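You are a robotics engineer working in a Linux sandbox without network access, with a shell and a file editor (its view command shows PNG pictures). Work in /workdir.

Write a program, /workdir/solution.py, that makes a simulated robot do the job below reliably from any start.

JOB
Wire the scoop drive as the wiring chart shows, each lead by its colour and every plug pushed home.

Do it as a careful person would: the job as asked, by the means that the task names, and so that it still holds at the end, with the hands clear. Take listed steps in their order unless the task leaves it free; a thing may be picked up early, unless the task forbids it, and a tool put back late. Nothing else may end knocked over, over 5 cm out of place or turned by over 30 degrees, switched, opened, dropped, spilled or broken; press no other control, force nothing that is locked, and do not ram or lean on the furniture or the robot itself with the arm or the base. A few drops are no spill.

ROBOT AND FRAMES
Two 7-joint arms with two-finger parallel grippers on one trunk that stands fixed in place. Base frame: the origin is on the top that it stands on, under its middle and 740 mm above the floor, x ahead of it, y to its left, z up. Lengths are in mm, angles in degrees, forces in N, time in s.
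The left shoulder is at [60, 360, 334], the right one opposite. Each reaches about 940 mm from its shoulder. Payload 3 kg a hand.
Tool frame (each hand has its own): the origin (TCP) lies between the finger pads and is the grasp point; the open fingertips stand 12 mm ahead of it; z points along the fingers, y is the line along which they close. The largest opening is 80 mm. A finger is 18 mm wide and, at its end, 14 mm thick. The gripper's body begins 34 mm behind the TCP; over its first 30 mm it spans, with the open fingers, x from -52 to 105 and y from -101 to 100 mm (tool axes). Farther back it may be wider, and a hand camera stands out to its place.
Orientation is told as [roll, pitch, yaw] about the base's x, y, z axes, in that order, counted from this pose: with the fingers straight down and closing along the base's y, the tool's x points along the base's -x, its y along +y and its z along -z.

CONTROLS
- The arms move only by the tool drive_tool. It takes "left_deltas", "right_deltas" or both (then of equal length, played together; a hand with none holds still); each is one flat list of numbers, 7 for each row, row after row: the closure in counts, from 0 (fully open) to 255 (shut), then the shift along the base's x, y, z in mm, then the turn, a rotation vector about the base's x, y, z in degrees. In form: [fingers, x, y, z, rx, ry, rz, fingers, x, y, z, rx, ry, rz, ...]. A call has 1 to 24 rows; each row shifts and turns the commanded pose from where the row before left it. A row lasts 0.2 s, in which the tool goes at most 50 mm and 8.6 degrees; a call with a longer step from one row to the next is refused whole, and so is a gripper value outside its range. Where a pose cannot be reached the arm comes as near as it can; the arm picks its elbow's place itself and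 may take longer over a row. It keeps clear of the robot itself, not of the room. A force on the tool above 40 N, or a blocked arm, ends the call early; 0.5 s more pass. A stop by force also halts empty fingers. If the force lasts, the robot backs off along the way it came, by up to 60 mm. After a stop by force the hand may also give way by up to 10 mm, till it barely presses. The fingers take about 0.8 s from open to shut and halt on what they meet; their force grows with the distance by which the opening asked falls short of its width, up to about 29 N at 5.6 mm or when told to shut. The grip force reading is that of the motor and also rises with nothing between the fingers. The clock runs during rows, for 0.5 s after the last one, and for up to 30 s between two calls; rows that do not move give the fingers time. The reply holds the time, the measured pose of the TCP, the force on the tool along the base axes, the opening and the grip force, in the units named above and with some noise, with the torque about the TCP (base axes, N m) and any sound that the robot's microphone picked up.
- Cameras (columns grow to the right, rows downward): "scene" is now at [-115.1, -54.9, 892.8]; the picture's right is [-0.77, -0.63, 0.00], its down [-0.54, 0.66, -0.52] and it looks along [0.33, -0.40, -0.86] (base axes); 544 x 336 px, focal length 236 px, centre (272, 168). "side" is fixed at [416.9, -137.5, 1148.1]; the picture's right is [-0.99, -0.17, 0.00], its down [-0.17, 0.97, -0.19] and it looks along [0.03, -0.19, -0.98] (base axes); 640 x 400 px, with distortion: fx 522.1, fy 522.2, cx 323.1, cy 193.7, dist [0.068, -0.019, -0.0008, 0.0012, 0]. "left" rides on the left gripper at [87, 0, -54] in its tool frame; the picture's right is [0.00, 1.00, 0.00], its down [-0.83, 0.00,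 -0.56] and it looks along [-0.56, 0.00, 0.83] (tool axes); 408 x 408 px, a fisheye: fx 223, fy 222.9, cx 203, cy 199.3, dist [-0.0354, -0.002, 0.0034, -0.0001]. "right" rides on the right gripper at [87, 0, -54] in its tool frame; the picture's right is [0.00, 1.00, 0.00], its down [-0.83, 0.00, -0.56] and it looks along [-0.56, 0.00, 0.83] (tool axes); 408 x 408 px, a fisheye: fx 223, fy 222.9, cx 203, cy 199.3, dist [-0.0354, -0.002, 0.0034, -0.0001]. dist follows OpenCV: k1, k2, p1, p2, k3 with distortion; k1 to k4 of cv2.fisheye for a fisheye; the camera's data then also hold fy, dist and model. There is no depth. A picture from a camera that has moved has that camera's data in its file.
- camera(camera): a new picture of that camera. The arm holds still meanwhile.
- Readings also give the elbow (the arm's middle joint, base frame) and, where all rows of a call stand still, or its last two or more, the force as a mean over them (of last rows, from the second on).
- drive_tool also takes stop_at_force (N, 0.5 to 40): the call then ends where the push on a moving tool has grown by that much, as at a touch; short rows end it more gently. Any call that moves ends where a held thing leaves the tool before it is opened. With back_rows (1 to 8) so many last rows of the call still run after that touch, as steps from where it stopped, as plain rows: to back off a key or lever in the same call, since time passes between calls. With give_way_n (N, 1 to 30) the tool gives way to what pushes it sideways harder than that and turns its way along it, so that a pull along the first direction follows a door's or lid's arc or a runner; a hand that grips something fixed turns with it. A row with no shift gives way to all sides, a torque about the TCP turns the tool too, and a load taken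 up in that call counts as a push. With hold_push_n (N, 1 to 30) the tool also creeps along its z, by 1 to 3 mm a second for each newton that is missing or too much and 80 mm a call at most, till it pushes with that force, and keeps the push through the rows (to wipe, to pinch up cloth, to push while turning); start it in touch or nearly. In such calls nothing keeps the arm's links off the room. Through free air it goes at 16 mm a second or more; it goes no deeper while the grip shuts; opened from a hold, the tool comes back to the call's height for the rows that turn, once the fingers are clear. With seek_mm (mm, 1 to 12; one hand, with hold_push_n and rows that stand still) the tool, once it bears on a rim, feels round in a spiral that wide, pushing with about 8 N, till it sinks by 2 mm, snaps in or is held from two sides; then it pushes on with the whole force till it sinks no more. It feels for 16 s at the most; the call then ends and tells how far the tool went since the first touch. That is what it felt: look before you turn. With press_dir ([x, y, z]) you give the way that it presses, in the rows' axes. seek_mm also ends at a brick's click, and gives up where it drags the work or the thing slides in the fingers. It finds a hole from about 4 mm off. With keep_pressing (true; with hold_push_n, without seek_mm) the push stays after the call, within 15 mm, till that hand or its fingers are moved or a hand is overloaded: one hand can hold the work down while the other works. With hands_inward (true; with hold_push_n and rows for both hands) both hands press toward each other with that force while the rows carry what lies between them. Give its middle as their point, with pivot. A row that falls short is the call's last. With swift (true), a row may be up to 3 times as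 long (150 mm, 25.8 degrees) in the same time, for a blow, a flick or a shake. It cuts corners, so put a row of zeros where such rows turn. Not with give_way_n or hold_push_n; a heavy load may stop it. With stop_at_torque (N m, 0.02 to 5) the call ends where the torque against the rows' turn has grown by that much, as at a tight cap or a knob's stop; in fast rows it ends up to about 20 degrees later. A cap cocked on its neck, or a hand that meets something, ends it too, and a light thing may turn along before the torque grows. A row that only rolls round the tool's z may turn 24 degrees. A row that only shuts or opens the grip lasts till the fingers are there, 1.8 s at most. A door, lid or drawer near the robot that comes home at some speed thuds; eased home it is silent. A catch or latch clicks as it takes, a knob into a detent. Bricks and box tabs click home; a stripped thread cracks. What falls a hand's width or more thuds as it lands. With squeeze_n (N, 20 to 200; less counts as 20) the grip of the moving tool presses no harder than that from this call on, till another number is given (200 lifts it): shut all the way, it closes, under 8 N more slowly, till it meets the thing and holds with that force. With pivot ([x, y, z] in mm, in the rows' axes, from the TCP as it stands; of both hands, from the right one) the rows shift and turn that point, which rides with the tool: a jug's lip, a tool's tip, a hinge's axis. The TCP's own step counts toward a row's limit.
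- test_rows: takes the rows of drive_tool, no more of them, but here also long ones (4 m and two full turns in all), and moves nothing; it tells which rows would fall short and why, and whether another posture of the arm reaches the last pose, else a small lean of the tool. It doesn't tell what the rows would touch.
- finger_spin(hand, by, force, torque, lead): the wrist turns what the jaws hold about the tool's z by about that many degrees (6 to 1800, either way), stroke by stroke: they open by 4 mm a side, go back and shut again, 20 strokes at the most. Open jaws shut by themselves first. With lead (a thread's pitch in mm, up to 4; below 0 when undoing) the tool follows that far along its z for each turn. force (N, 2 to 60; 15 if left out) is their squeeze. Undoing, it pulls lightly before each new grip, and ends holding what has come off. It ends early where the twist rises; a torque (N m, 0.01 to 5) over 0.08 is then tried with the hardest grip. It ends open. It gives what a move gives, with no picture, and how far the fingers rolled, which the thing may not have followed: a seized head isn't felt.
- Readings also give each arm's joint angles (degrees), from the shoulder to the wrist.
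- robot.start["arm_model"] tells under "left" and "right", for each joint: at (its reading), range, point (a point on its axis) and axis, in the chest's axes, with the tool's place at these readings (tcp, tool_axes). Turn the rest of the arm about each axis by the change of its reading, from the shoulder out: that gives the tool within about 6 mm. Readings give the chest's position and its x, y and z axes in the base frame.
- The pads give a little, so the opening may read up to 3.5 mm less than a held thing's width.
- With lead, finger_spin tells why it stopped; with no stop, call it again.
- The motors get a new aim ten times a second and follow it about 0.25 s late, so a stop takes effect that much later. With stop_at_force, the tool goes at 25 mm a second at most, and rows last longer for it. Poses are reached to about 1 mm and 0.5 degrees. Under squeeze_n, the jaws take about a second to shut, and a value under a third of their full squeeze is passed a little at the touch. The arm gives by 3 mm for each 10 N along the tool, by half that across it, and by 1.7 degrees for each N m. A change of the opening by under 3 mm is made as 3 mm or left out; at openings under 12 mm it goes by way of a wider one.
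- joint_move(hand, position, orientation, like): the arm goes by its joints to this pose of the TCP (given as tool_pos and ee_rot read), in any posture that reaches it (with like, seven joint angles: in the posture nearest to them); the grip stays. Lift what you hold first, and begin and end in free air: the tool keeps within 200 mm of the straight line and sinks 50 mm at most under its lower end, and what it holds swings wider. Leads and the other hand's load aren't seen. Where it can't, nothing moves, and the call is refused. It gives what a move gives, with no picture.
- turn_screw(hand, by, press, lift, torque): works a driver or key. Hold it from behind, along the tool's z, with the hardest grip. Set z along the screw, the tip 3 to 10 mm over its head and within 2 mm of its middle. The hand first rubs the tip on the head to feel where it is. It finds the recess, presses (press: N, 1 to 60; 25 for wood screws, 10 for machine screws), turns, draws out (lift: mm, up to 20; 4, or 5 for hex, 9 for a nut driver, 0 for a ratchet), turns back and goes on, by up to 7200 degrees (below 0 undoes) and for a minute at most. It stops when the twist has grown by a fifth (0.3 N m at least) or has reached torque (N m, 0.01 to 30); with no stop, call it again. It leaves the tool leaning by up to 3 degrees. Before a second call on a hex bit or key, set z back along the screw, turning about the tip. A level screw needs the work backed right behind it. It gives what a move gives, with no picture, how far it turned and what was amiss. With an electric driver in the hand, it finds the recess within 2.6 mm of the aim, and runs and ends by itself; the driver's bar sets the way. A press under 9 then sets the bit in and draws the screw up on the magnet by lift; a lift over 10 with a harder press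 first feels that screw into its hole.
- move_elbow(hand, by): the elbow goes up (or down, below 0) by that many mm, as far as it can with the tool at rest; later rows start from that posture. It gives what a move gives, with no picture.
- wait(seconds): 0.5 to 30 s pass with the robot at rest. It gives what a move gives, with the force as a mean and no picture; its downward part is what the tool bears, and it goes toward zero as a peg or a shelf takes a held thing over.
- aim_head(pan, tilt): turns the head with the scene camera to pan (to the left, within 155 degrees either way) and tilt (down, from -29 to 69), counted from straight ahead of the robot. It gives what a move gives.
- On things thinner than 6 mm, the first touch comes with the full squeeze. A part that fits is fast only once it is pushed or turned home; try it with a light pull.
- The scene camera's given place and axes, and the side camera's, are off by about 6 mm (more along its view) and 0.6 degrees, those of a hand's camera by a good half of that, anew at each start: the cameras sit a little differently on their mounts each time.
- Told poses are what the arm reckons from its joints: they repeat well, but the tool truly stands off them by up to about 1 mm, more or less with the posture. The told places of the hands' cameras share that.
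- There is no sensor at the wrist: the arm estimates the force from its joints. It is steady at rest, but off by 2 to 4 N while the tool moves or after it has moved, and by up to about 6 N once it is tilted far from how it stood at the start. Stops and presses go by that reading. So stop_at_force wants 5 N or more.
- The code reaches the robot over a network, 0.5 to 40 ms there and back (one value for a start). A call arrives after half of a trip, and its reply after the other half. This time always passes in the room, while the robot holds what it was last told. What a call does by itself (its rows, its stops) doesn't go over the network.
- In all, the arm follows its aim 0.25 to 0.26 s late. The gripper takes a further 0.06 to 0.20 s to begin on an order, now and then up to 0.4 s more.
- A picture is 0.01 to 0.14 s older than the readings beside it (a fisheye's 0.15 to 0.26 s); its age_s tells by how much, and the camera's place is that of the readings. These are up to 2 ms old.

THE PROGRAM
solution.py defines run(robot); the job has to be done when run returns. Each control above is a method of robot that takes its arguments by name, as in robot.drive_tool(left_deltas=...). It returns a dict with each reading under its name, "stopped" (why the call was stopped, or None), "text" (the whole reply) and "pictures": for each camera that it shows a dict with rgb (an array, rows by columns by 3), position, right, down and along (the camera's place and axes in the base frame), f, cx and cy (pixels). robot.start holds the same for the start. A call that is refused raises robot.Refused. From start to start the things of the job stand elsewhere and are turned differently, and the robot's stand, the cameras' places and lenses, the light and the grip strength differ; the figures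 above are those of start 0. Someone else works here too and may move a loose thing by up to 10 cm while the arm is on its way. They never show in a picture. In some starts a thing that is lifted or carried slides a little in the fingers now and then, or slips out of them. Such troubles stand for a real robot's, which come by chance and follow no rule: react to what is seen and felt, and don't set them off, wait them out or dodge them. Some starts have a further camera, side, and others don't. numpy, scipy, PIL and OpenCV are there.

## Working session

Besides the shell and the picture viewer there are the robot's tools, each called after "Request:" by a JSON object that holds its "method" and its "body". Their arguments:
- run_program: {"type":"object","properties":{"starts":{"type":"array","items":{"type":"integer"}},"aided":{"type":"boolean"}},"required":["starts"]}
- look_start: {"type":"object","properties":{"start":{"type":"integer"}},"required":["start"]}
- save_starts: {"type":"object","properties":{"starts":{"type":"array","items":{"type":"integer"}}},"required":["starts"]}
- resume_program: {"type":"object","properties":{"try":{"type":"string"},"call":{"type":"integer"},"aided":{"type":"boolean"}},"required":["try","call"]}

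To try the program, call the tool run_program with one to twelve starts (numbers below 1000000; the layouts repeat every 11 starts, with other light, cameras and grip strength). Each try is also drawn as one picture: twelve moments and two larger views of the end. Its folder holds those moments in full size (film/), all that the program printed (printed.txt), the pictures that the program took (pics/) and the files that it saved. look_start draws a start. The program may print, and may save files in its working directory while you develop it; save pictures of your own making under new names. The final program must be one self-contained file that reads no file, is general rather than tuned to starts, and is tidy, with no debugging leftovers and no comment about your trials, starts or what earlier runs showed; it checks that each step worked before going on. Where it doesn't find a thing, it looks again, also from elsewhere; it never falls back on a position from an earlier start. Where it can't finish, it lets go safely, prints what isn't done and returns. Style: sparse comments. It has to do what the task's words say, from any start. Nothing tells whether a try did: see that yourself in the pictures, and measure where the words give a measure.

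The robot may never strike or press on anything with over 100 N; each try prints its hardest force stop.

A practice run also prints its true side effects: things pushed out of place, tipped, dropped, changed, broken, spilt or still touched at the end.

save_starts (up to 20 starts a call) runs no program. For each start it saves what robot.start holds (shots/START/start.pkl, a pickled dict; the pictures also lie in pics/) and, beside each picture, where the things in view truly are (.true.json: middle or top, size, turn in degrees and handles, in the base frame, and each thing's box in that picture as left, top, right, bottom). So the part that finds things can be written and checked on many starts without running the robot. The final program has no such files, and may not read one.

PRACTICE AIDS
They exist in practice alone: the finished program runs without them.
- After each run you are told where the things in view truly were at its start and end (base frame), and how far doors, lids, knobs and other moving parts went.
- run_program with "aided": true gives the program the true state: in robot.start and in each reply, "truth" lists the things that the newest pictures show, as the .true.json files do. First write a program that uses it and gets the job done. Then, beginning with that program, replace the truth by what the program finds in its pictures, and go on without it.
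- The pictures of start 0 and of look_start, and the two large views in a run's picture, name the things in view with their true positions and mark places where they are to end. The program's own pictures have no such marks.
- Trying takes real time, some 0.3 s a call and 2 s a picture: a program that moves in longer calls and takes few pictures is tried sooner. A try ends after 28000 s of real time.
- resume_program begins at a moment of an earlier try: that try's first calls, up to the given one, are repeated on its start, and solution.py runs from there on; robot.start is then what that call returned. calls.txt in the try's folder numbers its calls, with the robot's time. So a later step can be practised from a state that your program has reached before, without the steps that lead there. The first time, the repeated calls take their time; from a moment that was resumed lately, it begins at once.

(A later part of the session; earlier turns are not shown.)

```bash
cd /workdir && cat src/a_cam.py src/b_row.py
```

```text
"""Wire the scoop drive: find the sockets, read the chart, plug in both ends of every lead."""
from collections import Counter
from dataclasses import dataclass
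from itertools import combinations, product

import cv2
import numpy as np
from scipy import ndimage
from scipy.optimize import least_squares
from scipy.spatial.transform import Rotation
from scipy.special import expit

UP = np.array([0.0, 0.0, 1.0])
TOOL_DOWN = np.diag([-1.0, 1.0, -1.0])
DEBUG = {}


def turn(axes, angles):
    return Rotation.from_euler(axes, angles, degrees=True).as_matrix()


def heading(yaw):
    return np.stack([np.cos(np.radians(yaw)), np.sin(np.radians(yaw)), np.zeros(np.shape(yaw))], -1)


def bearing(vector):
    return np.degrees(np.arctan2(vector[..., 1], vector[..., 0]))


def span(vector):
    """Length as seen from above."""
    return np.hypot(vector[..., 0], vector[..., 1])


def wrap(angle, middle=0.0):
    return (angle - middle + 180.0) % 360.0 - 180.0 + middle


def frame(yaw, pitch=0.0, roll=0.0):
    """Axes ahead, left and up of a thing that points along yaw, nose raised by pitch."""
    return turn("z", yaw) @ turn("x", roll) @ turn("y", -pitch)


def box(xs, ys, zs):
    return np.array([[x, y, z] for x in xs for y in ys for z in zs], float)


def sample(image, uv, border=cv2.BORDER_REPLICATE):
    uv = np.asarray(uv, np.float32)
    return cv2.remap(image, uv[..., 0], uv[..., 1], cv2.INTER_LINEAR, borderMode=border)


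def blur(image, sigma):
    return cv2.GaussianBlur(image, (0, 0), sigma)


@dataclass
class Pose:
    pos: np.ndarray
    axes: np.ndarray

    def __matmul__(self, other):
        return Pose(self.pos + self.axes @ other.pos, self.axes @ other.axes)

    def inverse(self):
        return Pose(-self.axes.T @ self.pos, self.axes.T)

    def place(self, points):
        return self.pos + np.asarray(points, float) @ self.axes.T

    def shifted(self, by):
        return Pose(self.pos + by, self.axes)

    def at_height(self, z):
        return self.shifted((z - self.pos[2]) * UP)


def tool(pos, yaw, lean=0.0, roll=0.0):
    """Fingers down, the camera trailing the given bearing, the wrist leaning back from it."""
    return Pose(np.array(pos, float), frame(yaw, lean, roll) @ TOOL_DOWN)


# ---------------------------------------------------------------- hand cameras

PAD_HALF_WIDTH, PAD_TIP, PAD_ROOT, PAD_THICKNESS = 8.75, 9.8, -3.0, 9.35


class View:
    """A fisheye picture of a hand camera; mount is its offset and twist in the tool frame."""

    def __init__(self, picture, tcp, axes, opening, mount):
        self.rgb = picture["rgb"].astype(np.float32)
        self.tcp, self.axes, self.opening, self.mount = np.array(tcp), axes, opening, mount
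        self.told_place = np.array(picture["position"], float)
        self.told_axes = np.array([picture["right"], picture["down"], picture["along"]]).T
        self.focal = np.array([picture["f"], picture.get("fy", picture["f"])])
        self.centre = np.array([picture["cx"], picture["cy"]])
        self.dist = np.array(picture["dist"], float)

    @property
    def place(self):
        return self.told_place + self.axes @ self.mount[:3]

    def project(self, points):
        twist = Rotation.from_rotvec(self.axes @ self.mount[3:], degrees=True).as_matrix()
        q = (np.asarray(points, float) - self.place) @ (twist @ self.told_axes)
        r = np.hypot(q[..., 0], q[..., 1]) + 1e-9
        angle = np.minimum(np.arctan2(r, q[..., 2]), 1.6)
        bent = angle * np.polyval(np.r_[self.dist[::-1], 1.0], angle * angle)
        return q[..., :2] * (bent / r)[..., None] * self.focal + self.centre

    def project_tool(self, points):
        return self.project(self.tcp + np.asarray(points, float) @ self.axes.T)

    def shows(self, point):
        return sample(self.free(), self.project([[point]]), cv2.BORDER_CONSTANT)[0, 0] > 0.5

    def free(self, margin=2):
        """Pixels that show the room, not the lens rim, the hand or its fingers."""
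        mask = np.zeros(self.rgb.shape[:2], np.uint8)
        cv2.circle(mask, tuple(np.round(self.centre).astype(int)), int(1.03 * self.focal[0]), 1, -1)
        rim = self.project_tool([[19.0, y, -33.0] for y in np.linspace(-110, 110, 23)])
        parts = [np.vstack([rim, [[rim[-1, 0], 1000], [rim[0, 0], 1000]]])]
        for side in (-1, 1):
            inner = self.opening / 2
            pad = box((-9, 9), (side * inner, side * (inner + 13)), (PAD_ROOT - 2, PAD_TIP))
            neck = np.vstack([box((-10, 10), (side * (inner + 6), side * (inner + 13)), (-1,)),
                              box((-11, 11), (side * (inner + 12), side * (inner + 27)), (-22, -36))])
            parts += [cv2.convexHull(self.project_tool(p).astype(np.float32))[:, 0] for p in (pad, neck)]
        for part in parts:
            cv2.fillPoly(mask, [np.round(part * 8).astype(np.int32)], 0, shift=3)
        return cv2.erode(mask, np.ones((2 * margin + 1,) * 2, np.uint8)).astype(np.float32)


def pad_edges(opening):
    """Points on the pads' tip and back edges, each with a neighbour on its bright side."""
    points, outside = [], []
    for side in (-1, 1):
        for t in np.linspace(0.25, 0.75, 5):
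            points.append([PAD_HALF_WIDTH, side * (opening / 2 + t * PAD_THICKNESS), PAD_TIP])
            outside.append([0, 0, 0.5])
            points.append([PAD_HALF_WIDTH, side * (opening / 2 + PAD_THICKNESS),
                           PAD_ROOT + t * (PAD_TIP - PAD_ROOT)])
            outside.append([0, side * 0.5, 0])
    return np.array(points), np.array(points) + outside


def find_pad_edges(views):
    """Measure the pads' edges; gives a function for their misfit under the present mount."""
    mount = views[0].mount
    seen = [(v, np.log(blur(v.rgb.mean(2), 0.6) + 8), *pad_edges(v.opening)) for v in views]
    grid = box(*[np.arange(-11.25, 11.3, 0.75)] * 3)[:, None]
    contrast = sum((sample(grey, v.project_tool(2 * out - on - grid))
                    - sample(grey, v.project_tool(3 * on - 2 * out - grid))).clip(-0.6, 0.6).sum(1)
                   for v, grey, on, out in seen)
    mount[:3] += grid[np.argmax(contrast), 0]
    steps = np.linspace(-3.5, 3.5, 29)
    edges = []
    for view, _, on, out in seen:
        uv = view.project_tool(on)
        normal = view.project_tool(out) - uv
        normal /= np.linalg.norm(normal, axis=1, keepdims=True)
        profile = sample(blur(view.rgb.mean(2), 0.7), uv[:, None] + steps[:, None] * normal[:, None])
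        rise = np.gradient(profile, axis=1)
        weight = (rise - 0.5 * rise.max(1, keepdims=True)).clip(0) + 1e-9
        shift = (weight * steps).sum(1) / weight.sum(1)
        edges.append((view, on, uv + shift[:, None] * normal, normal))
    return lambda: np.concatenate([((v.project_tool(on) - uv) * n).sum(1) for v, on, uv, n in edges])


def mount_prior(mount):
    return mount / np.array([4.0, 4.0, 4.0, 0.3, 0.3, 0.3])


def calibrate(views):
    """Set the camera's mount so that it sees the finger pads where they are."""
    mount = views[0].mount
    pad_misfit = find_pad_edges(views)

    def misfit(guess):
        mount[:] = guess
        return np.r_[pad_misfit() / 0.4, mount_prior(guess)]

    mount[:] = least_squares(misfit, mount.copy(), loss="soft_l1").x
    return pad_misfit


# ---------------------------------------------------------------- colours

HUES = {"red": (-25, 8), "orange": (9, 42), "green": (105, 175), "blue": (200, 245)}
COLOURS = (*HUES, "black")


def ramp(value, low, high):
    return np.clip((value - low) / (high - low), 0.0, 1.0)


def tints(ratio):
    """How strongly each pixel shows each lead's colour, given its ratio to the ground's colour."""
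    hue, saturation, value = cv2.split(cv2.cvtColor(ratio.astype(np.float32), cv2.COLOR_RGB2HSV))
    hue = wrap(hue, 120.0)
    strength = ramp(saturation, 0.12, 0.5) * ramp(saturation * value, 0.06, 0.2)
    found = {name: strength * ramp(hue, low - 4, low + 2) * ramp(hue, high + 4, high - 2)
             for name, (low, high) in HUES.items()}
    found["black"] = ramp(value, 0.72, 0.4) * (1 - sum(found.values())).clip(0)
    return {name: tint.astype(np.float32) for name, tint in found.items()}


# ---------------------------------------------------------------- modules and chart

@dataclass
class Row:
    """The modules' front face: y at x = 500, the bearing into them, the depth of table before them."""
    y: float
    yaw: float = 90.0
    depth: float = 0.0

    @property
    def inward(self):
        return heading(self.yaw)

    def point(self, x, gap=0.0, z=0.0):
        x, gap, z = (np.asarray(v, float)[..., None] for v in (x, gap, z))
        return [500.0, self.y, 0.0] + (x - 500.0) * heading(self.yaw - 90) - gap * self.inward + z * UP

    def gap(self, points):
        return (self.point(500.0) - points) @ self.inward


def face_picture(view, row, xs, zs):
    """The front faces seen square on, and where they are in view."""
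    uv = view.project(row.point(xs[None], 0.0, zs[:, None]))
    return sample(view.rgb.mean(2), uv), sample(view.free(), uv, cv2.BORDER_CONSTANT)


def find_row(views):
    """The upright plane on which the views agree best."""
    xs, zs = np.arange(60.0, 960.0, 2.5), np.arange(10.0, 66.0, 2.5)

    def agreement(row):
        details = []
        for view in views:
            grey, free = face_picture(view, row, xs, zs)
            detail = np.log((grey + 8) / (cv2.blur(grey, (11, 1)) + 8))
            details.append(detail / np.sqrt(blur(detail * detail, 4) + 1e-3) * free)
        return sum((a * b).sum() for a, b in combinations(details, 2))

    rough = max((Row(y) for y in np.arange(-280.0, -60.0, 4.0)), key=agreement)
    return max((Row(rough.y + dy, 90.0 + yaw) for dy in range(-8, 9, 2) for yaw in range(-4, 5)), key=agreement)


def table_depth(views, row):
    """How far from the face the table ends: its longest edge."""
    gaps = np.arange(150.0, 460.0, 1.5)
    steps = []
    for view in views:
        uv = view.project(row.point(view.place[0] + np.arange(-150.0, 150.0, 3.0)[None], gaps[:, None]))
        grey = blur(np.log(sample(view.rgb, uv) + 8), 1.5)
        free = sample(view.free(6), uv, cv2.BORDER_CONSTANT)
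        before, after = (np.roll(grey, k, 0) for k in (7, -7))
        steps.append(np.abs(after - before).sum(2) * free + np.abs(np.gradient(grey, axis=0)).sum(2) * free * 3)
    step = np.percentile(np.hstack(steps), 30, axis=1)[8:-8]
    return gaps[8 + np.argmax(step)] if step.max() > 0.25 else gaps[-1]


def socket_match(view, row, xs, zs):
    """Likeness of each spot of the faces to a plate with a round, twin, flat or square hole."""
    pitch = xs[1] - xs[0]
    x, z = np.abs(np.meshgrid(np.arange(-15, 15.1, pitch), np.arange(-12, 12.1, pitch)))
    holes = (3.5 - np.hypot(x, z), 2.8 - np.hypot(x - 4.7, z),
             np.minimum(6.8 - x, 3.0 - z), np.minimum(6.8 - x, 4.9 - z))
    casing = expit(np.maximum(x - 12.0, z - 10.0) / 0.7)
    templates = [-(expit(hole / 0.7) + shade * casing) for hole in holes for shade in (0.05, 0.4, 0.9)]
    grey, free = face_picture(view, row, xs, zs)
    match = np.max([cv2.matchTemplate(grey, t.astype(np.float32), cv2.TM_CCOEFF_NORMED) for t in templates], 0)
    return np.pad(match, [(n // 2, n // 2) for n in x.shape]), cv2.erode(free, np.ones(x.shape))


def sight_socket(view, row, x, z, bare=0.9):
    """Where on the faces the view shows the socket that is expected near (x, z), or None."""
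    steps = np.arange(-22.0, 22.1, 1 / 3)
    match, free = socket_match(view, row, x + steps, z + steps)
    i, j = np.unravel_index(np.argmax(match), match.shape)
    if match[i, j] < 0.75 or free[i, j] < bare:
        return None
    return row.point(x + steps[j], 0.0, z + steps[i])


def find_sockets(views, row, pad_misfit):
    """Adjust the row and the camera's mount to all sightings; gives the sockets in their order."""
    xs, zs = np.arange(40.0, 980.0), np.arange(4.0, 62.0)
    matches = []
    for view in views:
        match, free = socket_match(view, row, xs, zs)
        matches.append(ndimage.maximum_filter(match * free * (np.linalg.norm(row.point(xs) - view.place, axis=1) < 360), 5))
    response = blur(np.max(matches, 0).clip(0) ** 2, 1.0)
    line = int(np.argmax((response ** 2).sum(1)))
    along = response[line]
    peaks = np.flatnonzero(along == ndimage.maximum_filter1d(along, 61))
    peaks = np.sort(peaks[np.argsort(-along[peaks])[:2 * len(COLOURS)]])
    DEBUG.update(along=along, peaks=peaks)
    if len(peaks) < 2 * len(COLOURS) or along[peaks].min() < 0.4:
        return None
    mount = views[0].mount
    state = np.r_[mount, row.y, row.yaw, zs[line], xs[peaks]]

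    def sockets(guess):
        mount[:], row.y, row.yaw = guess[:6], guess[6], guess[7]
        return row.point(guess[9:], 0.0, guess[8])

    def misfit(guess):
        places = sockets(guess)
        errors = [view.project(places[k]) - uv for view, k, uv in sightings]
        return np.r_[np.ravel(errors) / 0.6, pad_misfit() / 0.6, mount_prior(mount)]

    for _ in range(2):
        sightings = [(view, k, sight_socket(view, row, x, state[8])) for view in views
                     for k, x in enumerate(state[9:]) if np.linalg.norm(row.point(x) - view.place) < 360]
        sightings = [(view, k, view.project(spot)) for view, k, spot in sightings if spot is not None]
        if len({k for _, k, _ in sightings}) < len(peaks):
            return None
        state = least_squares(misfit, state, loss="soft_l1").x
        places = sockets(state)
    DEBUG.update(err=misfit(state)[:2 * len(sightings)] * 0.6)
    return places


def ink_colour(absorbed):
    """The lead colour of a printed line, from the shares of red, green and blue that it takes."""
    ratio = 1 - 0.7 * absorbed / absorbed.max()
    hue, saturation, _ = cv2.cvtColor(ratio.astype(np.float32)[None, None], cv2.COLOR_RGB2HSV)[0, 0]
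    if saturation < 0.24:
        return "black"
    return min(HUES, key=lambda name: max(HUES[name][0] - wrap(hue, 120.0), wrap(hue, 120.0) - HUES[name][1]))


def read_chart(view, row):
    """Each colour's two terminals, counted from the left, read along the row of stems."""
    xs, heights = np.arange(200.0, 820.0), np.arange(290.0, 90.0, -1.0)
    terminals = 2 * len(COLOURS)
    readings = Counter()
    for skew in (0.0, 0.02, -0.02):
        zs = heights[:, None] + skew * (xs - 500.0)
        chart = cv2.blur(sample(view.rgb, view.project(row.point(xs[None], -100.0 - 0.25 * zs, zs))), (3, 3))
        paper = cv2.morphologyEx(chart, cv2.MORPH_CLOSE, np.ones((1, 21)))
        for line in 1 - chart / (paper + 1e-3):
            spans = [s for s, in ndimage.find_objects(ndimage.label(line.max(1) > 0.25)[0])]
            spans = [s for s in spans if 3 <= s.stop - s.start <= 14]
            for first in range(len(spans) - terminals + 1):
                stems = spans[first:first + terminals]
                spacing = np.diff([s.start + s.stop for s in stems])
                if spacing.max() < 2.2 * spacing.min():
                    order = tuple(ink_colour(line[max(s.start - 3, 0):s.stop + 3].sum(0)) for s in stems)
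                    readings[order] += all(order.count(name) == 2 for name in COLOURS)
    DEBUG.update(votes=+readings, n=len(readings))
    for order, votes in readings.most_common(1):
        if votes >= 6:
            return {name: [k for k in range(terminals) if order[k] == name] for name in COLOURS}
    return None
```

```bash
cd /workdir && cat src/c_plug.py src/d_arm.py src/_dbg.py
```

```text
# ---------------------------------------------------------------- plugs

# Width and height of a plug's body and the length of its nose.
PLUG_SIZES = {"red": (13, 13, 10), "orange": (13, 13, 10), "green": (17, 11, 9),
              "blue": (16, 14, 13), "black": (19, 12, 12)}
BODY_HALF = 13.0
# Weights of red, green and blue in the contrast of a plug with what is round it.
CONTRASTS = {"red": (0.5, -0.6, -0.5), "orange": (0.7, -0.2, -0.9), "green": (-0.9, 0.7, -0.3),
             "blue": (-0.8, -0.2, 0.6), "black": (-0.5, -0.5, -0.4)}
ON_TABLE = np.array([[1, 0, 0, 0, 0, 0], [0, 1, 0, 0, 0, 0], [0, 0, 0, 0, 0, 2.5]])
IN_FINGERS = np.array([[0, 0, 1, 0, 0, 0], [0, 0, 0, 0, 3, 0]])


@dataclass
class Plug:
    colour: str
    pose: Pose
    score: float = 0.0

    @property
    def pos(self):
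        return self.pose.pos

    @property
    def yaw(self):
        return bearing(self.pose.axes[:, 0])


def lying(colour, pos, yaw):
    return Pose(np.array([pos[0], pos[1], PLUG_SIZES[colour][1] / 2]), frame(yaw))


def outline(view, colour, pose):
    """Points of the plug that lie on its outline in the view, and the outward normals there."""
    half = np.array([BODY_HALF, *np.array(PLUG_SIZES[colour][:2]) / 2])
    corners = np.vstack([box((-1, 1), (-1, 1), (-1, 1)) * (half - 0.9 * (1 - axis)) for axis in np.eye(3)])
    uv = view.project(pose.place(corners))
    order = cv2.convexHull(uv.astype(np.float32), returnPoints=False)[:, 0]
    points, normals = [], []
    for a, b in zip(order, np.roll(order, -1)):
        edge = uv[b] - uv[a]
        length = np.linalg.norm(edge)
        count = int(length * np.linalg.norm(pose.pos - view.place) / view.focal[0] / 1.5)
        for share in (np.arange(count) + 0.5) / max(count, 1):
            points.append(corners[a] + share * (corners[b] - corners[a]))
            normals.append([edge[1] / length, -edge[0] / length])
    across = np.cross([1.0, 0.0, 0.0], pose.inverse().place(view.place))
    across /= np.linalg.norm(across)
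    for back, radius in zip(np.linspace(15.0, 27.0, 9), np.linspace(3.8, 2.4, 9)):
        for side in (across, -across):
            point = side * radius - [back, 0.0, 0.0]
            on, out = view.project(pose.place([point, point + side]))
            if cv2.pointPolygonTest(uv[order].astype(np.float32), tuple(on), True) < -1.0:
                points.append(point)
                normals.append((out - on) / np.linalg.norm(out - on))
    return np.array(points), np.array(normals)


def fit_plug(views, colour, pose, freedoms=ON_TABLE, steps=(1.5, 0.6, 0.25)):
    """Move the plug, within the given twists, till its outline shows the most contrast."""
    pictures = []
    for view in views:
        rgb, free = blur(view.rgb, 0.6), view.free(1)
        others = tints(rgb / np.median(rgb[free > 0], 0))
        own = 1 - sum(others[name] for name in HUES if name != colour).clip(0, 1)
        pictures.append((view, rgb + 6.0, free, own))
    for step in steps:
        twists = step * np.array(list(product(range(-4, 5), repeat=len(freedoms))), float) @ freedoms
        turns = Rotation.from_rotvec(twists[:, 3:], degrees=True).as_matrix()
        total, count = 0.0, 0.0
        for view, rgb, free, own in pictures:
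            points, normals = outline(view, colour, pose)
            uv = view.project(pose.place(points @ turns.transpose(0, 2, 1) + twists[:, None, :3]))
            reach = normals * max(1.0, step * view.focal[0] / np.linalg.norm(pose.pos - view.place))
            inside, outside = sample(rgb, uv - reach), sample(rgb, uv + reach)
            contrast = (2 * (inside - outside) / (inside + outside)) @ np.array(CONTRASTS[colour])
            seen = sample(free, uv[None, len(uv) // 2], cv2.BORDER_CONSTANT)
            total = total + (np.tanh(contrast / 0.45) * sample(own, uv - 2 * reach) * seen).sum(1)
            count += seen.sum()
        best = np.argmax(total)
        pose = pose @ Pose(twists[best, :3], turns[best])
    return Plug(colour, pose, total[best] / max(count, 25.0))


def ground_ratio(rgb, weight, reach):
    """Each pixel over the colour of the plain ground near it; reach is in pixels."""
    small_rgb, small_weight = (cv2.resize(a, None, fx=0.25, fy=0.25, interpolation=cv2.INTER_AREA)
                               for a in (rgb + 1, weight))
    ground = np.median(small_rgb[small_weight >= 0.5 * small_weight.max()], 0)
    for least in (0.45, 0.7, 0.85):
        ratio = small_rgb / ground
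        plain = small_weight * ramp(ratio.mean(2), least - 0.1, least) * (np.ptp(ratio, axis=2) < 0.2) + 1e-5
        ground = blur(plain[..., None] * small_rgb, reach / 4) / blur(plain, reach / 4)[..., None]
    return rgb / cv2.resize(ground, rgb.shape[1::-1])


class Plan:
    """Map of the leads' colours on the table in front of the modules."""
    PITCH, WEST, HEIGHT = 1.5, -70.0, 5.0

    def __init__(self, views, row):
        self.views, self.row = views, row
        xs, gaps = np.arange(self.WEST, 1050.0, self.PITCH), np.arange(0.0, row.depth, self.PITCH)
        self.points = row.point(xs[None], gaps[:, None], self.HEIGHT)
        layers, weights = [], []
        for view in views:
            uv = view.project(self.points)
            ranges = np.linalg.norm(self.points - view.place, axis=2)
            free = sample(view.free(), uv, cv2.BORDER_CONSTANT) * (gaps > 3)[:, None]
            free *= ranges < min(4.0 * view.place[2], 560.0)
            found = tints(ground_ratio(sample(view.rgb, uv), free, 22))
            layers.append(np.array([found[name] for name in COLOURS]))
            weights.append(free * (560.0 / ranges) ** 8)
        total = np.sum(weights, 0)
        self.seen = (total > 0.5).astype(np.float32)
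        mixed = sum(layer * weight for layer, weight in zip(layers, weights)) / (total + 1e-3)
        self.tint = dict(zip(COLOURS, mixed.astype(np.float32)))
        bulk = {name: tint + 2.0 * ramp(blur(tint, 3.0 / self.PITCH), 0.6, 0.8) for name, tint in self.tint.items()}
        self.litter = {name: blur(sum(bulk.values()) - bulk[name], 11.0 / self.PITCH) for name in COLOURS}

    def read(self, layer, points):
        """Values of a layer at points of the table."""
        along = (points - self.row.point(self.WEST)) @ heading(self.row.yaw - 90)
        uv = np.stack([along, self.row.gap(points)], -1) / self.PITCH
        return ndimage.map_coordinates(layer, uv.reshape(-1, 2).T[::-1], order=1).reshape(along.shape)

    def best_outline(self, colour, centre):
        """The pose near the centre at which a body, bare on three sides, trails a cable."""
        half = PLUG_SIZES[colour][0] / 2
        parts = ((box(np.linspace(-10, 10, 5), np.linspace(2 - half, half - 2, 4), [0]), 1.0),
                 (box(np.linspace(-12, 12, 5), (-half - 5, half + 5), [0]), -0.7),
                 (box((20, 25), (-4, 0, 4), [0]), -0.5),
                 (box((-18, -22, -26, -30), [0], [0]), 0.4),
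                 (box((-22, -27), (-9, 9), [0]), -0.3))
        yaws = np.arange(0.0, 360.0, 10.0)
        spots = centre + box(*[np.arange(-8.0, 8.1, 2.0)] * 2, [0])
        axes = np.array([frame(yaw).T for yaw in yaws])
        score = sum(weight * self.read(self.tint[colour], spots[:, None, None] + points @ axes).mean(2)
                    for points, weight in parts)
        i, j = np.unravel_index(np.argmax(score), score.shape)
        return Plug(colour, lying(colour, spots[i], yaws[j]), score[i, j])

    def plugs(self, colour, most=2):
        """The loose plugs of one colour, the surest first."""
        tint = self.tint[colour]
        blob = blur(tint, 4.0 / self.PITCH) - blur(tint, 14.0 / self.PITCH)
        peaks = np.argwhere((blob == ndimage.maximum_filter(blob, 13)) & (blob > 0.3))
        peaks = sorted(map(tuple, peaks), key=lambda peak: -blob[peak])[:8]
        found = []
        for rough in sorted((self.best_outline(colour, self.points[p]) for p in peaks), key=lambda p: -p.score):
            views = [v for v in self.views if v.shows(rough.pos)]
            if rough.score < 0.8 or not views or any(np.linalg.norm(rough.pos - p.pos) < 14 for p in found):
                continue
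            view = min(views, key=lambda v: np.linalg.norm(v.place - rough.pos))
            plug = max((fit_plug([view], colour, lying(colour, rough.pos, rough.yaw + flip), steps=(1.3, 0.4))
                        for flip in (0, 180)), key=lambda p: p.score)
            if plug.score > 0.5:
                found.append(Plug(colour, plug.pose, plug.score + rough.score))
        return sorted(found, key=lambda p: -p.score)[:most]


# ---------------------------------------------------------------- arms

SHOULDERS = {"left": np.array([60.0, 360.0, 0.0]), "right": np.array([60.0, -360.0, 0.0])}
# The wrist turns this far either way from a yaw that leads the arm's own bearing.
YAW_LEAD, YAW_RANGE = 45.0, 164.0


class Arm:
    def __init__(self, robot, name):
        self.robot, self.name = robot, name
        self.mount = np.zeros(6)
        self.closure = 0.0
        self.read(robot.start)

    def read(self, reply):
        self.pose = Pose(np.array(reply[f"{self.name}_tool_pos"], float),
                         turn("xyz", reply[f"{self.name}_ee_rot"]) @ TOOL_DOWN)
        self.opening = reply[f"{self.name}_opening"]
        self.joints = np.array(reply[f"{self.name}_joint angles"], float)
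        self.reply = reply
        return reply

    def yaw(self, pose):
        return wrap(bearing(pose.axes[:, 1]) - 90.0, bearing(pose.pos - SHOULDERS[self.name]) + YAW_LEAD)

    def rows(self, poses, step, swing):
        """Rows through the poses; the hand turns by way of the middle of its range."""
        rows, last = [], self.pose
        for goal in poses:
            start, yaws = last, (self.yaw(last), self.yaw(goal))
            first, final = (turn("z", -yaw) @ pose.axes for yaw, pose in zip(yaws, (start, goal)))
            tilt = Rotation.from_matrix(final @ first.T).as_rotvec(degrees=True)
            angle = abs(yaws[1] - yaws[0]) + np.linalg.norm(tilt)
            count = int(np.ceil(max(np.linalg.norm(goal.pos - start.pos) / step, angle / swing, 1)))
            for share in np.arange(1, count + 1) / count:
                axes = Rotation.from_rotvec(share * tilt, degrees=True).as_matrix() @ first
                now = Pose(start.pos + share * (goal.pos - start.pos),
                           turn("z", yaws[0] + share * (yaws[1] - yaws[0])) @ axes)
                spin = Rotation.from_matrix(now.axes @ last.axes.T).as_rotvec(degrees=True)
                rows.append([self.closure, *(now.pos - last.pos), *spin])
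                last = now
        return rows

    def deltas(self, rows):
        return {f"{self.name}_deltas": [float(v) for row in rows for v in row]}

    def drive(self, rows, **options):
        reply = self.read(self.robot.drive_tool(**self.deltas(rows), **options))
        LOG(self.name, len(rows), options, self.pose.pos, reply[f"{self.name}_ee_rot"], self.opening,
            reply[f"{self.name}_force"], self.joints.round(), reply["stopped"], notes(reply))
        return reply

    def still(self, count):
        return [[self.closure, 0, 0, 0, 0, 0, 0]] * count

    def move(self, *poses, step=45.0, rest=0, opening=None, **options):
        """Go through the poses; tells whether the hand has arrived at the last one."""
        if opening is not None:
            self.closure = 255.0 * (1 - opening / 80.0)
        rows = self.rows(poses, step, 8.4) + self.still(rest)
        for first in range(0, len(rows), 24):
            if self.drive(rows[first:first + 24], **options)["stopped"]:
                return False
        return not poses or self.is_at(poses[-1], 4.0)

    def is_at(self, pose, tolerance):
        angle = np.degrees(Rotation.from_matrix(pose.axes @ self.pose.axes.T).magnitude())
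        return np.linalg.norm(pose.pos - self.pose.pos) < tolerance and angle < tolerance

    def reaches(self, *poses):
        try:
            text = self.robot.test_rows(**self.deltas(self.rows(poses, 300.0, 45.0)))["text"]
        except self.robot.Refused:
            return False
        LOG("test", poses[-1].pos, text[:200])
        return "every row is in reach" in text

    def jump(self, pose):
        """Go by the joints, into the plain posture with the elbow straight above the arm's line."""
        azimuth = bearing(pose.pos - SHOULDERS[self.name])
        like = [azimuth, 0.0, 0.0, 115.0, 0.0, 65.0, azimuth - self.yaw(pose)]
        angles = Rotation.from_matrix(pose.axes @ TOOL_DOWN).as_euler("xyz", degrees=True)
        try:
            self.read(self.robot.joint_move(hand=self.name, position=pose.pos.tolist(),
                                            orientation=angles.tolist(), like=[float(q) for q in like]))
        except self.robot.Refused as why:
            LOG("REFUSED", why)
            return False
        LOG("jump", self.name, self.pose.pos, self.joints.round(), self.reply["stopped"], notes(self.reply))
        return self.is_at(pose, 6.0)

    def straighten(self):
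        if abs(self.joints[2]) > 20.0 or abs(self.joints[4]) > 45.0:
            self.jump(self.pose)

    def look(self):
        reply = self.robot.camera(camera=self.name)
        view = View(reply["pictures"][self.name], self.pose.pos, self.pose.axes, self.opening, self.mount)
        SAVE(self, view, reply)
        return view
import pickle, sys, re
np.set_printoptions(precision=1, suppress=True, linewidth=250)
_LOG = []
_DATA = []
def LOG(*a):
    if not _LOG: _LOG.append(open("log.txt", "w"))
    print(*a, file=_LOG[0], flush=True)
def notes(reply):
    return "t=%.0f " % reply.get("clock", -1) + " | ".join(l for l in reply["text"].split("\n") if not l.startswith(("chest", "head ", "clock", "left_", "right_")) and "allow" not in l)
def SAVE(arm, view, reply):
    view.truth = reply.get("truth", [])
    view.n = len(_DATA)
    _DATA.append(1)
    with open("data.pkl", "ab") as f:
        pickle.dump(dict(hand=arm.name, pic=reply["pictures"][arm.name], pos=arm.pose.pos, axes=arm.pose.axes, opening=arm.opening, mount=arm.mount.copy(), truth=view.truth), f)
    LOG("look", view.n)
def TRUTH(view, plug):
    T = [t for t in view.truth if t["name"] == plug.colour + " plug"]
    if not T: return ""
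    t = min(T, key=lambda t: np.linalg.norm(np.array(t["centre"]) - plug.pos))
    yaw = t["yaw"] + 90
    p = np.array(t["centre"]) + heading(yaw) * (12 - PLUG_SIZES[plug.colour][2]) / 2
    return "true %s yaw %.0f tilt %s %s" % (plug.pose.inverse().place(p), wrap(yaw - plug.yaw), t["tilt"], t["foot_top_z"])
```

```bash
cd /workdir && cat src/e_plan.py
```

```text
# ---------------------------------------------------------------- choosing moves

# From the middle of one plug to that of the other.
LEAD_LENGTHS = {"red": 314.0, "orange": 314.0, "black": 366.0, "green": 373.0, "blue": 457.0}
# Outline of the gripper's body: ahead of the fingers (away from the camera) and to their left.
HAND_OUTLINE = np.vstack([box((-28, 28), (-101, 101), [0]), box((-105, 52), (-45, 45), [0])])
WRIST_LENGTH, WRIST_NEAREST, WRIST_FARTHEST = 210.0, 285.0, 785.0


@dataclass(frozen=True)
class Grip:
    """A plug held by its sides, the wrist leaning to its tail, the camera over tail or nose."""
    hand: str
    lean: float
    reverse: bool = False

    def tool(self, colour):
        """The tool's pose in the plug's frame; the fingertips pass over cables on the table."""
        sin, cos = np.sin(np.radians(self.lean)), np.cos(np.radians(self.lean))
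        height = 4.5 + 12.0 * cos + 9.0 * abs(sin) - PLUG_SIZES[colour][1] / 2
        return Pose(np.array([-1.0 - 12.0 * sin, 0.0, height]),
                    frame(0.0, self.lean) @ turn("z", 180.0 * self.reverse) @ TOOL_DOWN)


RIGHT, RIGHT_REVERSE = Grip("right", 12.0), Grip("right", -16.0, True)
LEFT, LEFT_REVERSE = Grip("left", 12.0), Grip("left", 8.0, True)
GRIP_COSTS = {RIGHT: 0.0, RIGHT_REVERSE: 2.0, LEFT: 25.0, LEFT_REVERSE: 25.0}


@dataclass(eq=False)
class Socket:
    colour: str
    pos: np.ndarray
    grip: Grip
    twin: "Socket" = None
    filled: bool = False

    @property
    def is_east(self):
        return self.pos[0] > self.twin.pos[0]

    def unwound(self, yaw):
        """The plug's bearing, counted so that turning it to 90 leaves no loop in the lead."""
        return wrap(yaw, -20.0 if self.is_east else 200.0)


def grip_for(row, socket_pos):
    """The right arm's own base keeps it, and then the left camera, from the nearest sockets."""
    distance = span(socket_pos - 120.0 * row.inward - SHOULDERS["right"])
    return LEFT_REVERSE if distance < 180.0 else LEFT if distance < 240.0 else RIGHT


def trail(pos, yaw, path, length):
    """Where a plug ends up when its lead's other end goes along the path; also the slack left."""
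    for start, end in zip(path, path[1:]):
        for share in np.linspace(0.1, 1.0, 10):
            away = pos - (start + share * (end - start))
            pull = (span(away) - length).clip(0)
            pos = pos - pull[..., None] * heading(bearing(away))
            yaw = yaw + wrap(bearing(away) - yaw) * (1 - np.exp(-pull / 40.0))
    slack = (length - span(pos - path[-1])).clip(0)
    return pos + 0.25 * slack[..., None] * heading(yaw), yaw, slack


@dataclass
class Move:
    value: float
    kind: str
    plug: Plug
    socket: Socket
    grip: Grip = RIGHT
    spot: np.ndarray = None
    yaw: float = 0.0


class Planner:
    """Weighs what can be done with a lead by how easily its plugs can be taken afterwards."""

    def __init__(self, plan, sockets):
        self.plan, self.row, self.sockets = plan, plan.row, sockets
        xs, gaps = np.meshgrid(np.arange(300.0, 880.0, 15.0), np.arange(120.0, self.row.depth - 45.0, 12.0))
        self.spots = self.row.point(xs.ravel(), gaps.ravel())

    def margins(self, grip, pos, yaw):
        """How clear the hand is of the modules there, and how far within its reach (mm)."""
        ahead, left, sin = heading(yaw), heading(yaw + 90.0), np.sin(np.radians(grip.lean))
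        corners = np.array([pos + ((-x if grip.reverse else x) - 34.0 * sin) * ahead + y * left
                            for x, y, _ in HAND_OUTLINE])
        shoulder = SHOULDERS[grip.hand]
        stretch = span(pos - WRIST_LENGTH * sin * ahead - shoulder)
        twist = yaw - 180.0 * grip.reverse - bearing(pos - shoulder) - YAW_LEAD
        reach = np.min([stretch - WRIST_NEAREST, WRIST_FARTHEST - stretch, 2.0 * (YAW_RANGE - 6.0 - abs(twist)),
                        span(corners - SHOULDERS["right"]).min(0) - 120.0], 0)
        return self.row.gap(corners).min(0) - 5.0, reach

    def fits(self, grip, pos, yaw):
        return np.min(self.margins(grip, pos, yaw), 0) > 0

    def wrist_wise(self, grip, pos, yaw):
        """The plug's bearing, counted so that the wrist is within its range."""
        return wrap(yaw, bearing(pos - SHOULDERS[grip.hand]) + YAW_LEAD + 180.0 * grip.reverse)

    def litter(self, colour, pos):
        return 100.0 * self.plan.read(self.plan.litter[colour], pos)

    def prospect(self, socket, pos, yaw, grip=None):
        """How well a plug for this socket would lie there; 30 at best."""
        clear, reach = self.margins(grip or socket.grip, pos,
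                                    self.wrist_wise(grip, pos, yaw) if grip else socket.unwound(yaw))
        brink = self.row.depth - 45.0 - self.row.gap(pos)
        return np.min([clear.clip(-15.0, 30.0), reach, brink], 0) - self.litter(socket.colour, pos)

    def loose(self, colour):
        """The lead's plugs that lie in view, each with the socket on its own side."""
        free = [s for s in self.sockets if s.colour == colour and not s.filled]
        plugs = sorted(self.plan.plugs(colour, len(free)), key=lambda p: p.pos[0])
        if len(plugs) == 1 and len(free) == 2 and abs(plugs[0].yaw) < 90.0:
            free = free[1:]
        return list(zip(plugs, free))

    def insertion(self, plug, socket, other):
        yaw = socket.unwound(plug.yaw)
        if not self.fits(socket.grip, plug.pos, yaw):
            return None
        if socket.twin.filled:
            return Move(30.0, "insert", plug, socket, socket.grip, plug.pos, yaw)
        spots = np.vstack([plug.pos, self.spots])
        yaws = np.clip(socket.unwound(bearing(spots - other.pos)), min(yaw, 90.0), max(yaw, 90.0))
        before = socket.pos - 50.0 * self.row.inward
        pos, turned, slack = trail(other.pos, other.yaw, [plug.pos, spots, before], LEAD_LENGTHS[plug.colour] - 15.0)
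        value = self.prospect(socket.twin, pos, turned) - 0.3 * (slack - 50.0).clip(0)
        value -= 0.02 * (span(spots - plug.pos) + span(spots - before) - span(plug.pos - before))
        value[1:][self.margins(socket.grip, spots, yaws)[1][1:] < 0] = -np.inf
        best = np.argmax(value)
        return Move(value[best], "insert", plug, socket, socket.grip, spots[best], yaws[best])

    def relocation(self, plug, socket, other, grip):
        """Lay this plug where it, or the one that it tows, is easier to take."""
        yaw = self.wrist_wise(grip, plug.pos, plug.yaw)
        if not self.fits(grip, plug.pos, yaw):
            return None
        spots, length = self.spots, LEAD_LENGTHS[plug.colour]
        yaws = wrap(bearing(spots - other.pos), yaw)
        if socket.twin.filled:
            stretch = span(spots - other.pos) / (length - 60.0)
            value = self.prospect(socket, spots, yaws) - 300.0 * (abs(stretch - 0.8) - 0.12).clip(0)
        else:
            pos, turned, slack = trail(other.pos, other.yaw, [plug.pos, spots], length)
            towed = self.prospect(socket.twin, pos, turned) - self.litter(plug.colour, spots)
            value = np.maximum(towed + 0.03 * (self.row.gap(spots) - 240.0), self.prospect(socket, spots, yaws) - 25.0)
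            value -= 0.3 * (slack - 30.0).clip(0)
        value[~self.fits(grip, spots, yaws) | (span(spots - plug.pos) < 25.0)] = -np.inf
        value -= 0.02 * span(spots - plug.pos)
        best = np.argmax(value)
        return Move(value[best] - 20.0 - GRIP_COSTS[grip], "relocate", plug, socket, grip, spots[best], yaws[best])

    def picks(self, plug, socket, other):
        """The best of each kind of move that begins by taking this plug."""
        moves = [self.insertion(plug, socket, other)]
        moves += [self.relocation(plug, socket, other, grip) for grip in GRIP_COSTS]
        moves = [move for move in moves if move and move.value > -np.inf]
        for move in moves:
            move.value -= 0.5 * self.litter(plug.colour, plug.pos)
        return moves

    def rakings(self, plug, socket, other):
        """Push the plug square to the row, out of the modules' shade or the other leads' way."""
        gap, x = self.row.gap(plug.pos), plug.pos[0]
        beside = min((abs(s.pos[0] - x) for s in self.sockets if s.filled), default=np.inf)
        if not 270.0 < x < 915.0 or not 22.0 < gap < self.row.depth - 15.0 or (gap < 70.0 and beside < 45.0):
            return []
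        moves = []
        for goal in np.arange(130.0, self.row.depth - 70.0, 15.0):
            spot = self.row.point(x, goal)
            then = self.picks(Plug(plug.colour, lying(plug.colour, spot, plug.yaw)), socket, other)
            if then and abs(goal - gap) > 20.0:
                value = max(move.value for move in then) - 15.0 - 0.15 * abs(goal - gap)
                moves.append(Move(value, "rake", plug, socket, spot=spot))
        return sorted(moves, key=lambda move: -move.value)[:1]

    def moves(self, colour):
        ends = self.loose(colour)
        moves = []
        for plug, socket in ends:
            if socket.twin.filled:
                other = Plug(colour, lying(colour, socket.twin.pos - 60.0 * self.row.inward, 90.0))
            else:
                unseen = lying(colour, plug.pose.place([-LEAD_LENGTHS[colour], 0.0, 0.0]), plug.yaw + 180.0)
                other = next((p for p, _ in ends if p is not plug), Plug(colour, unseen))
            moves += self.picks(plug, socket, other) + self.rakings(plug, socket, other)
        return moves
```

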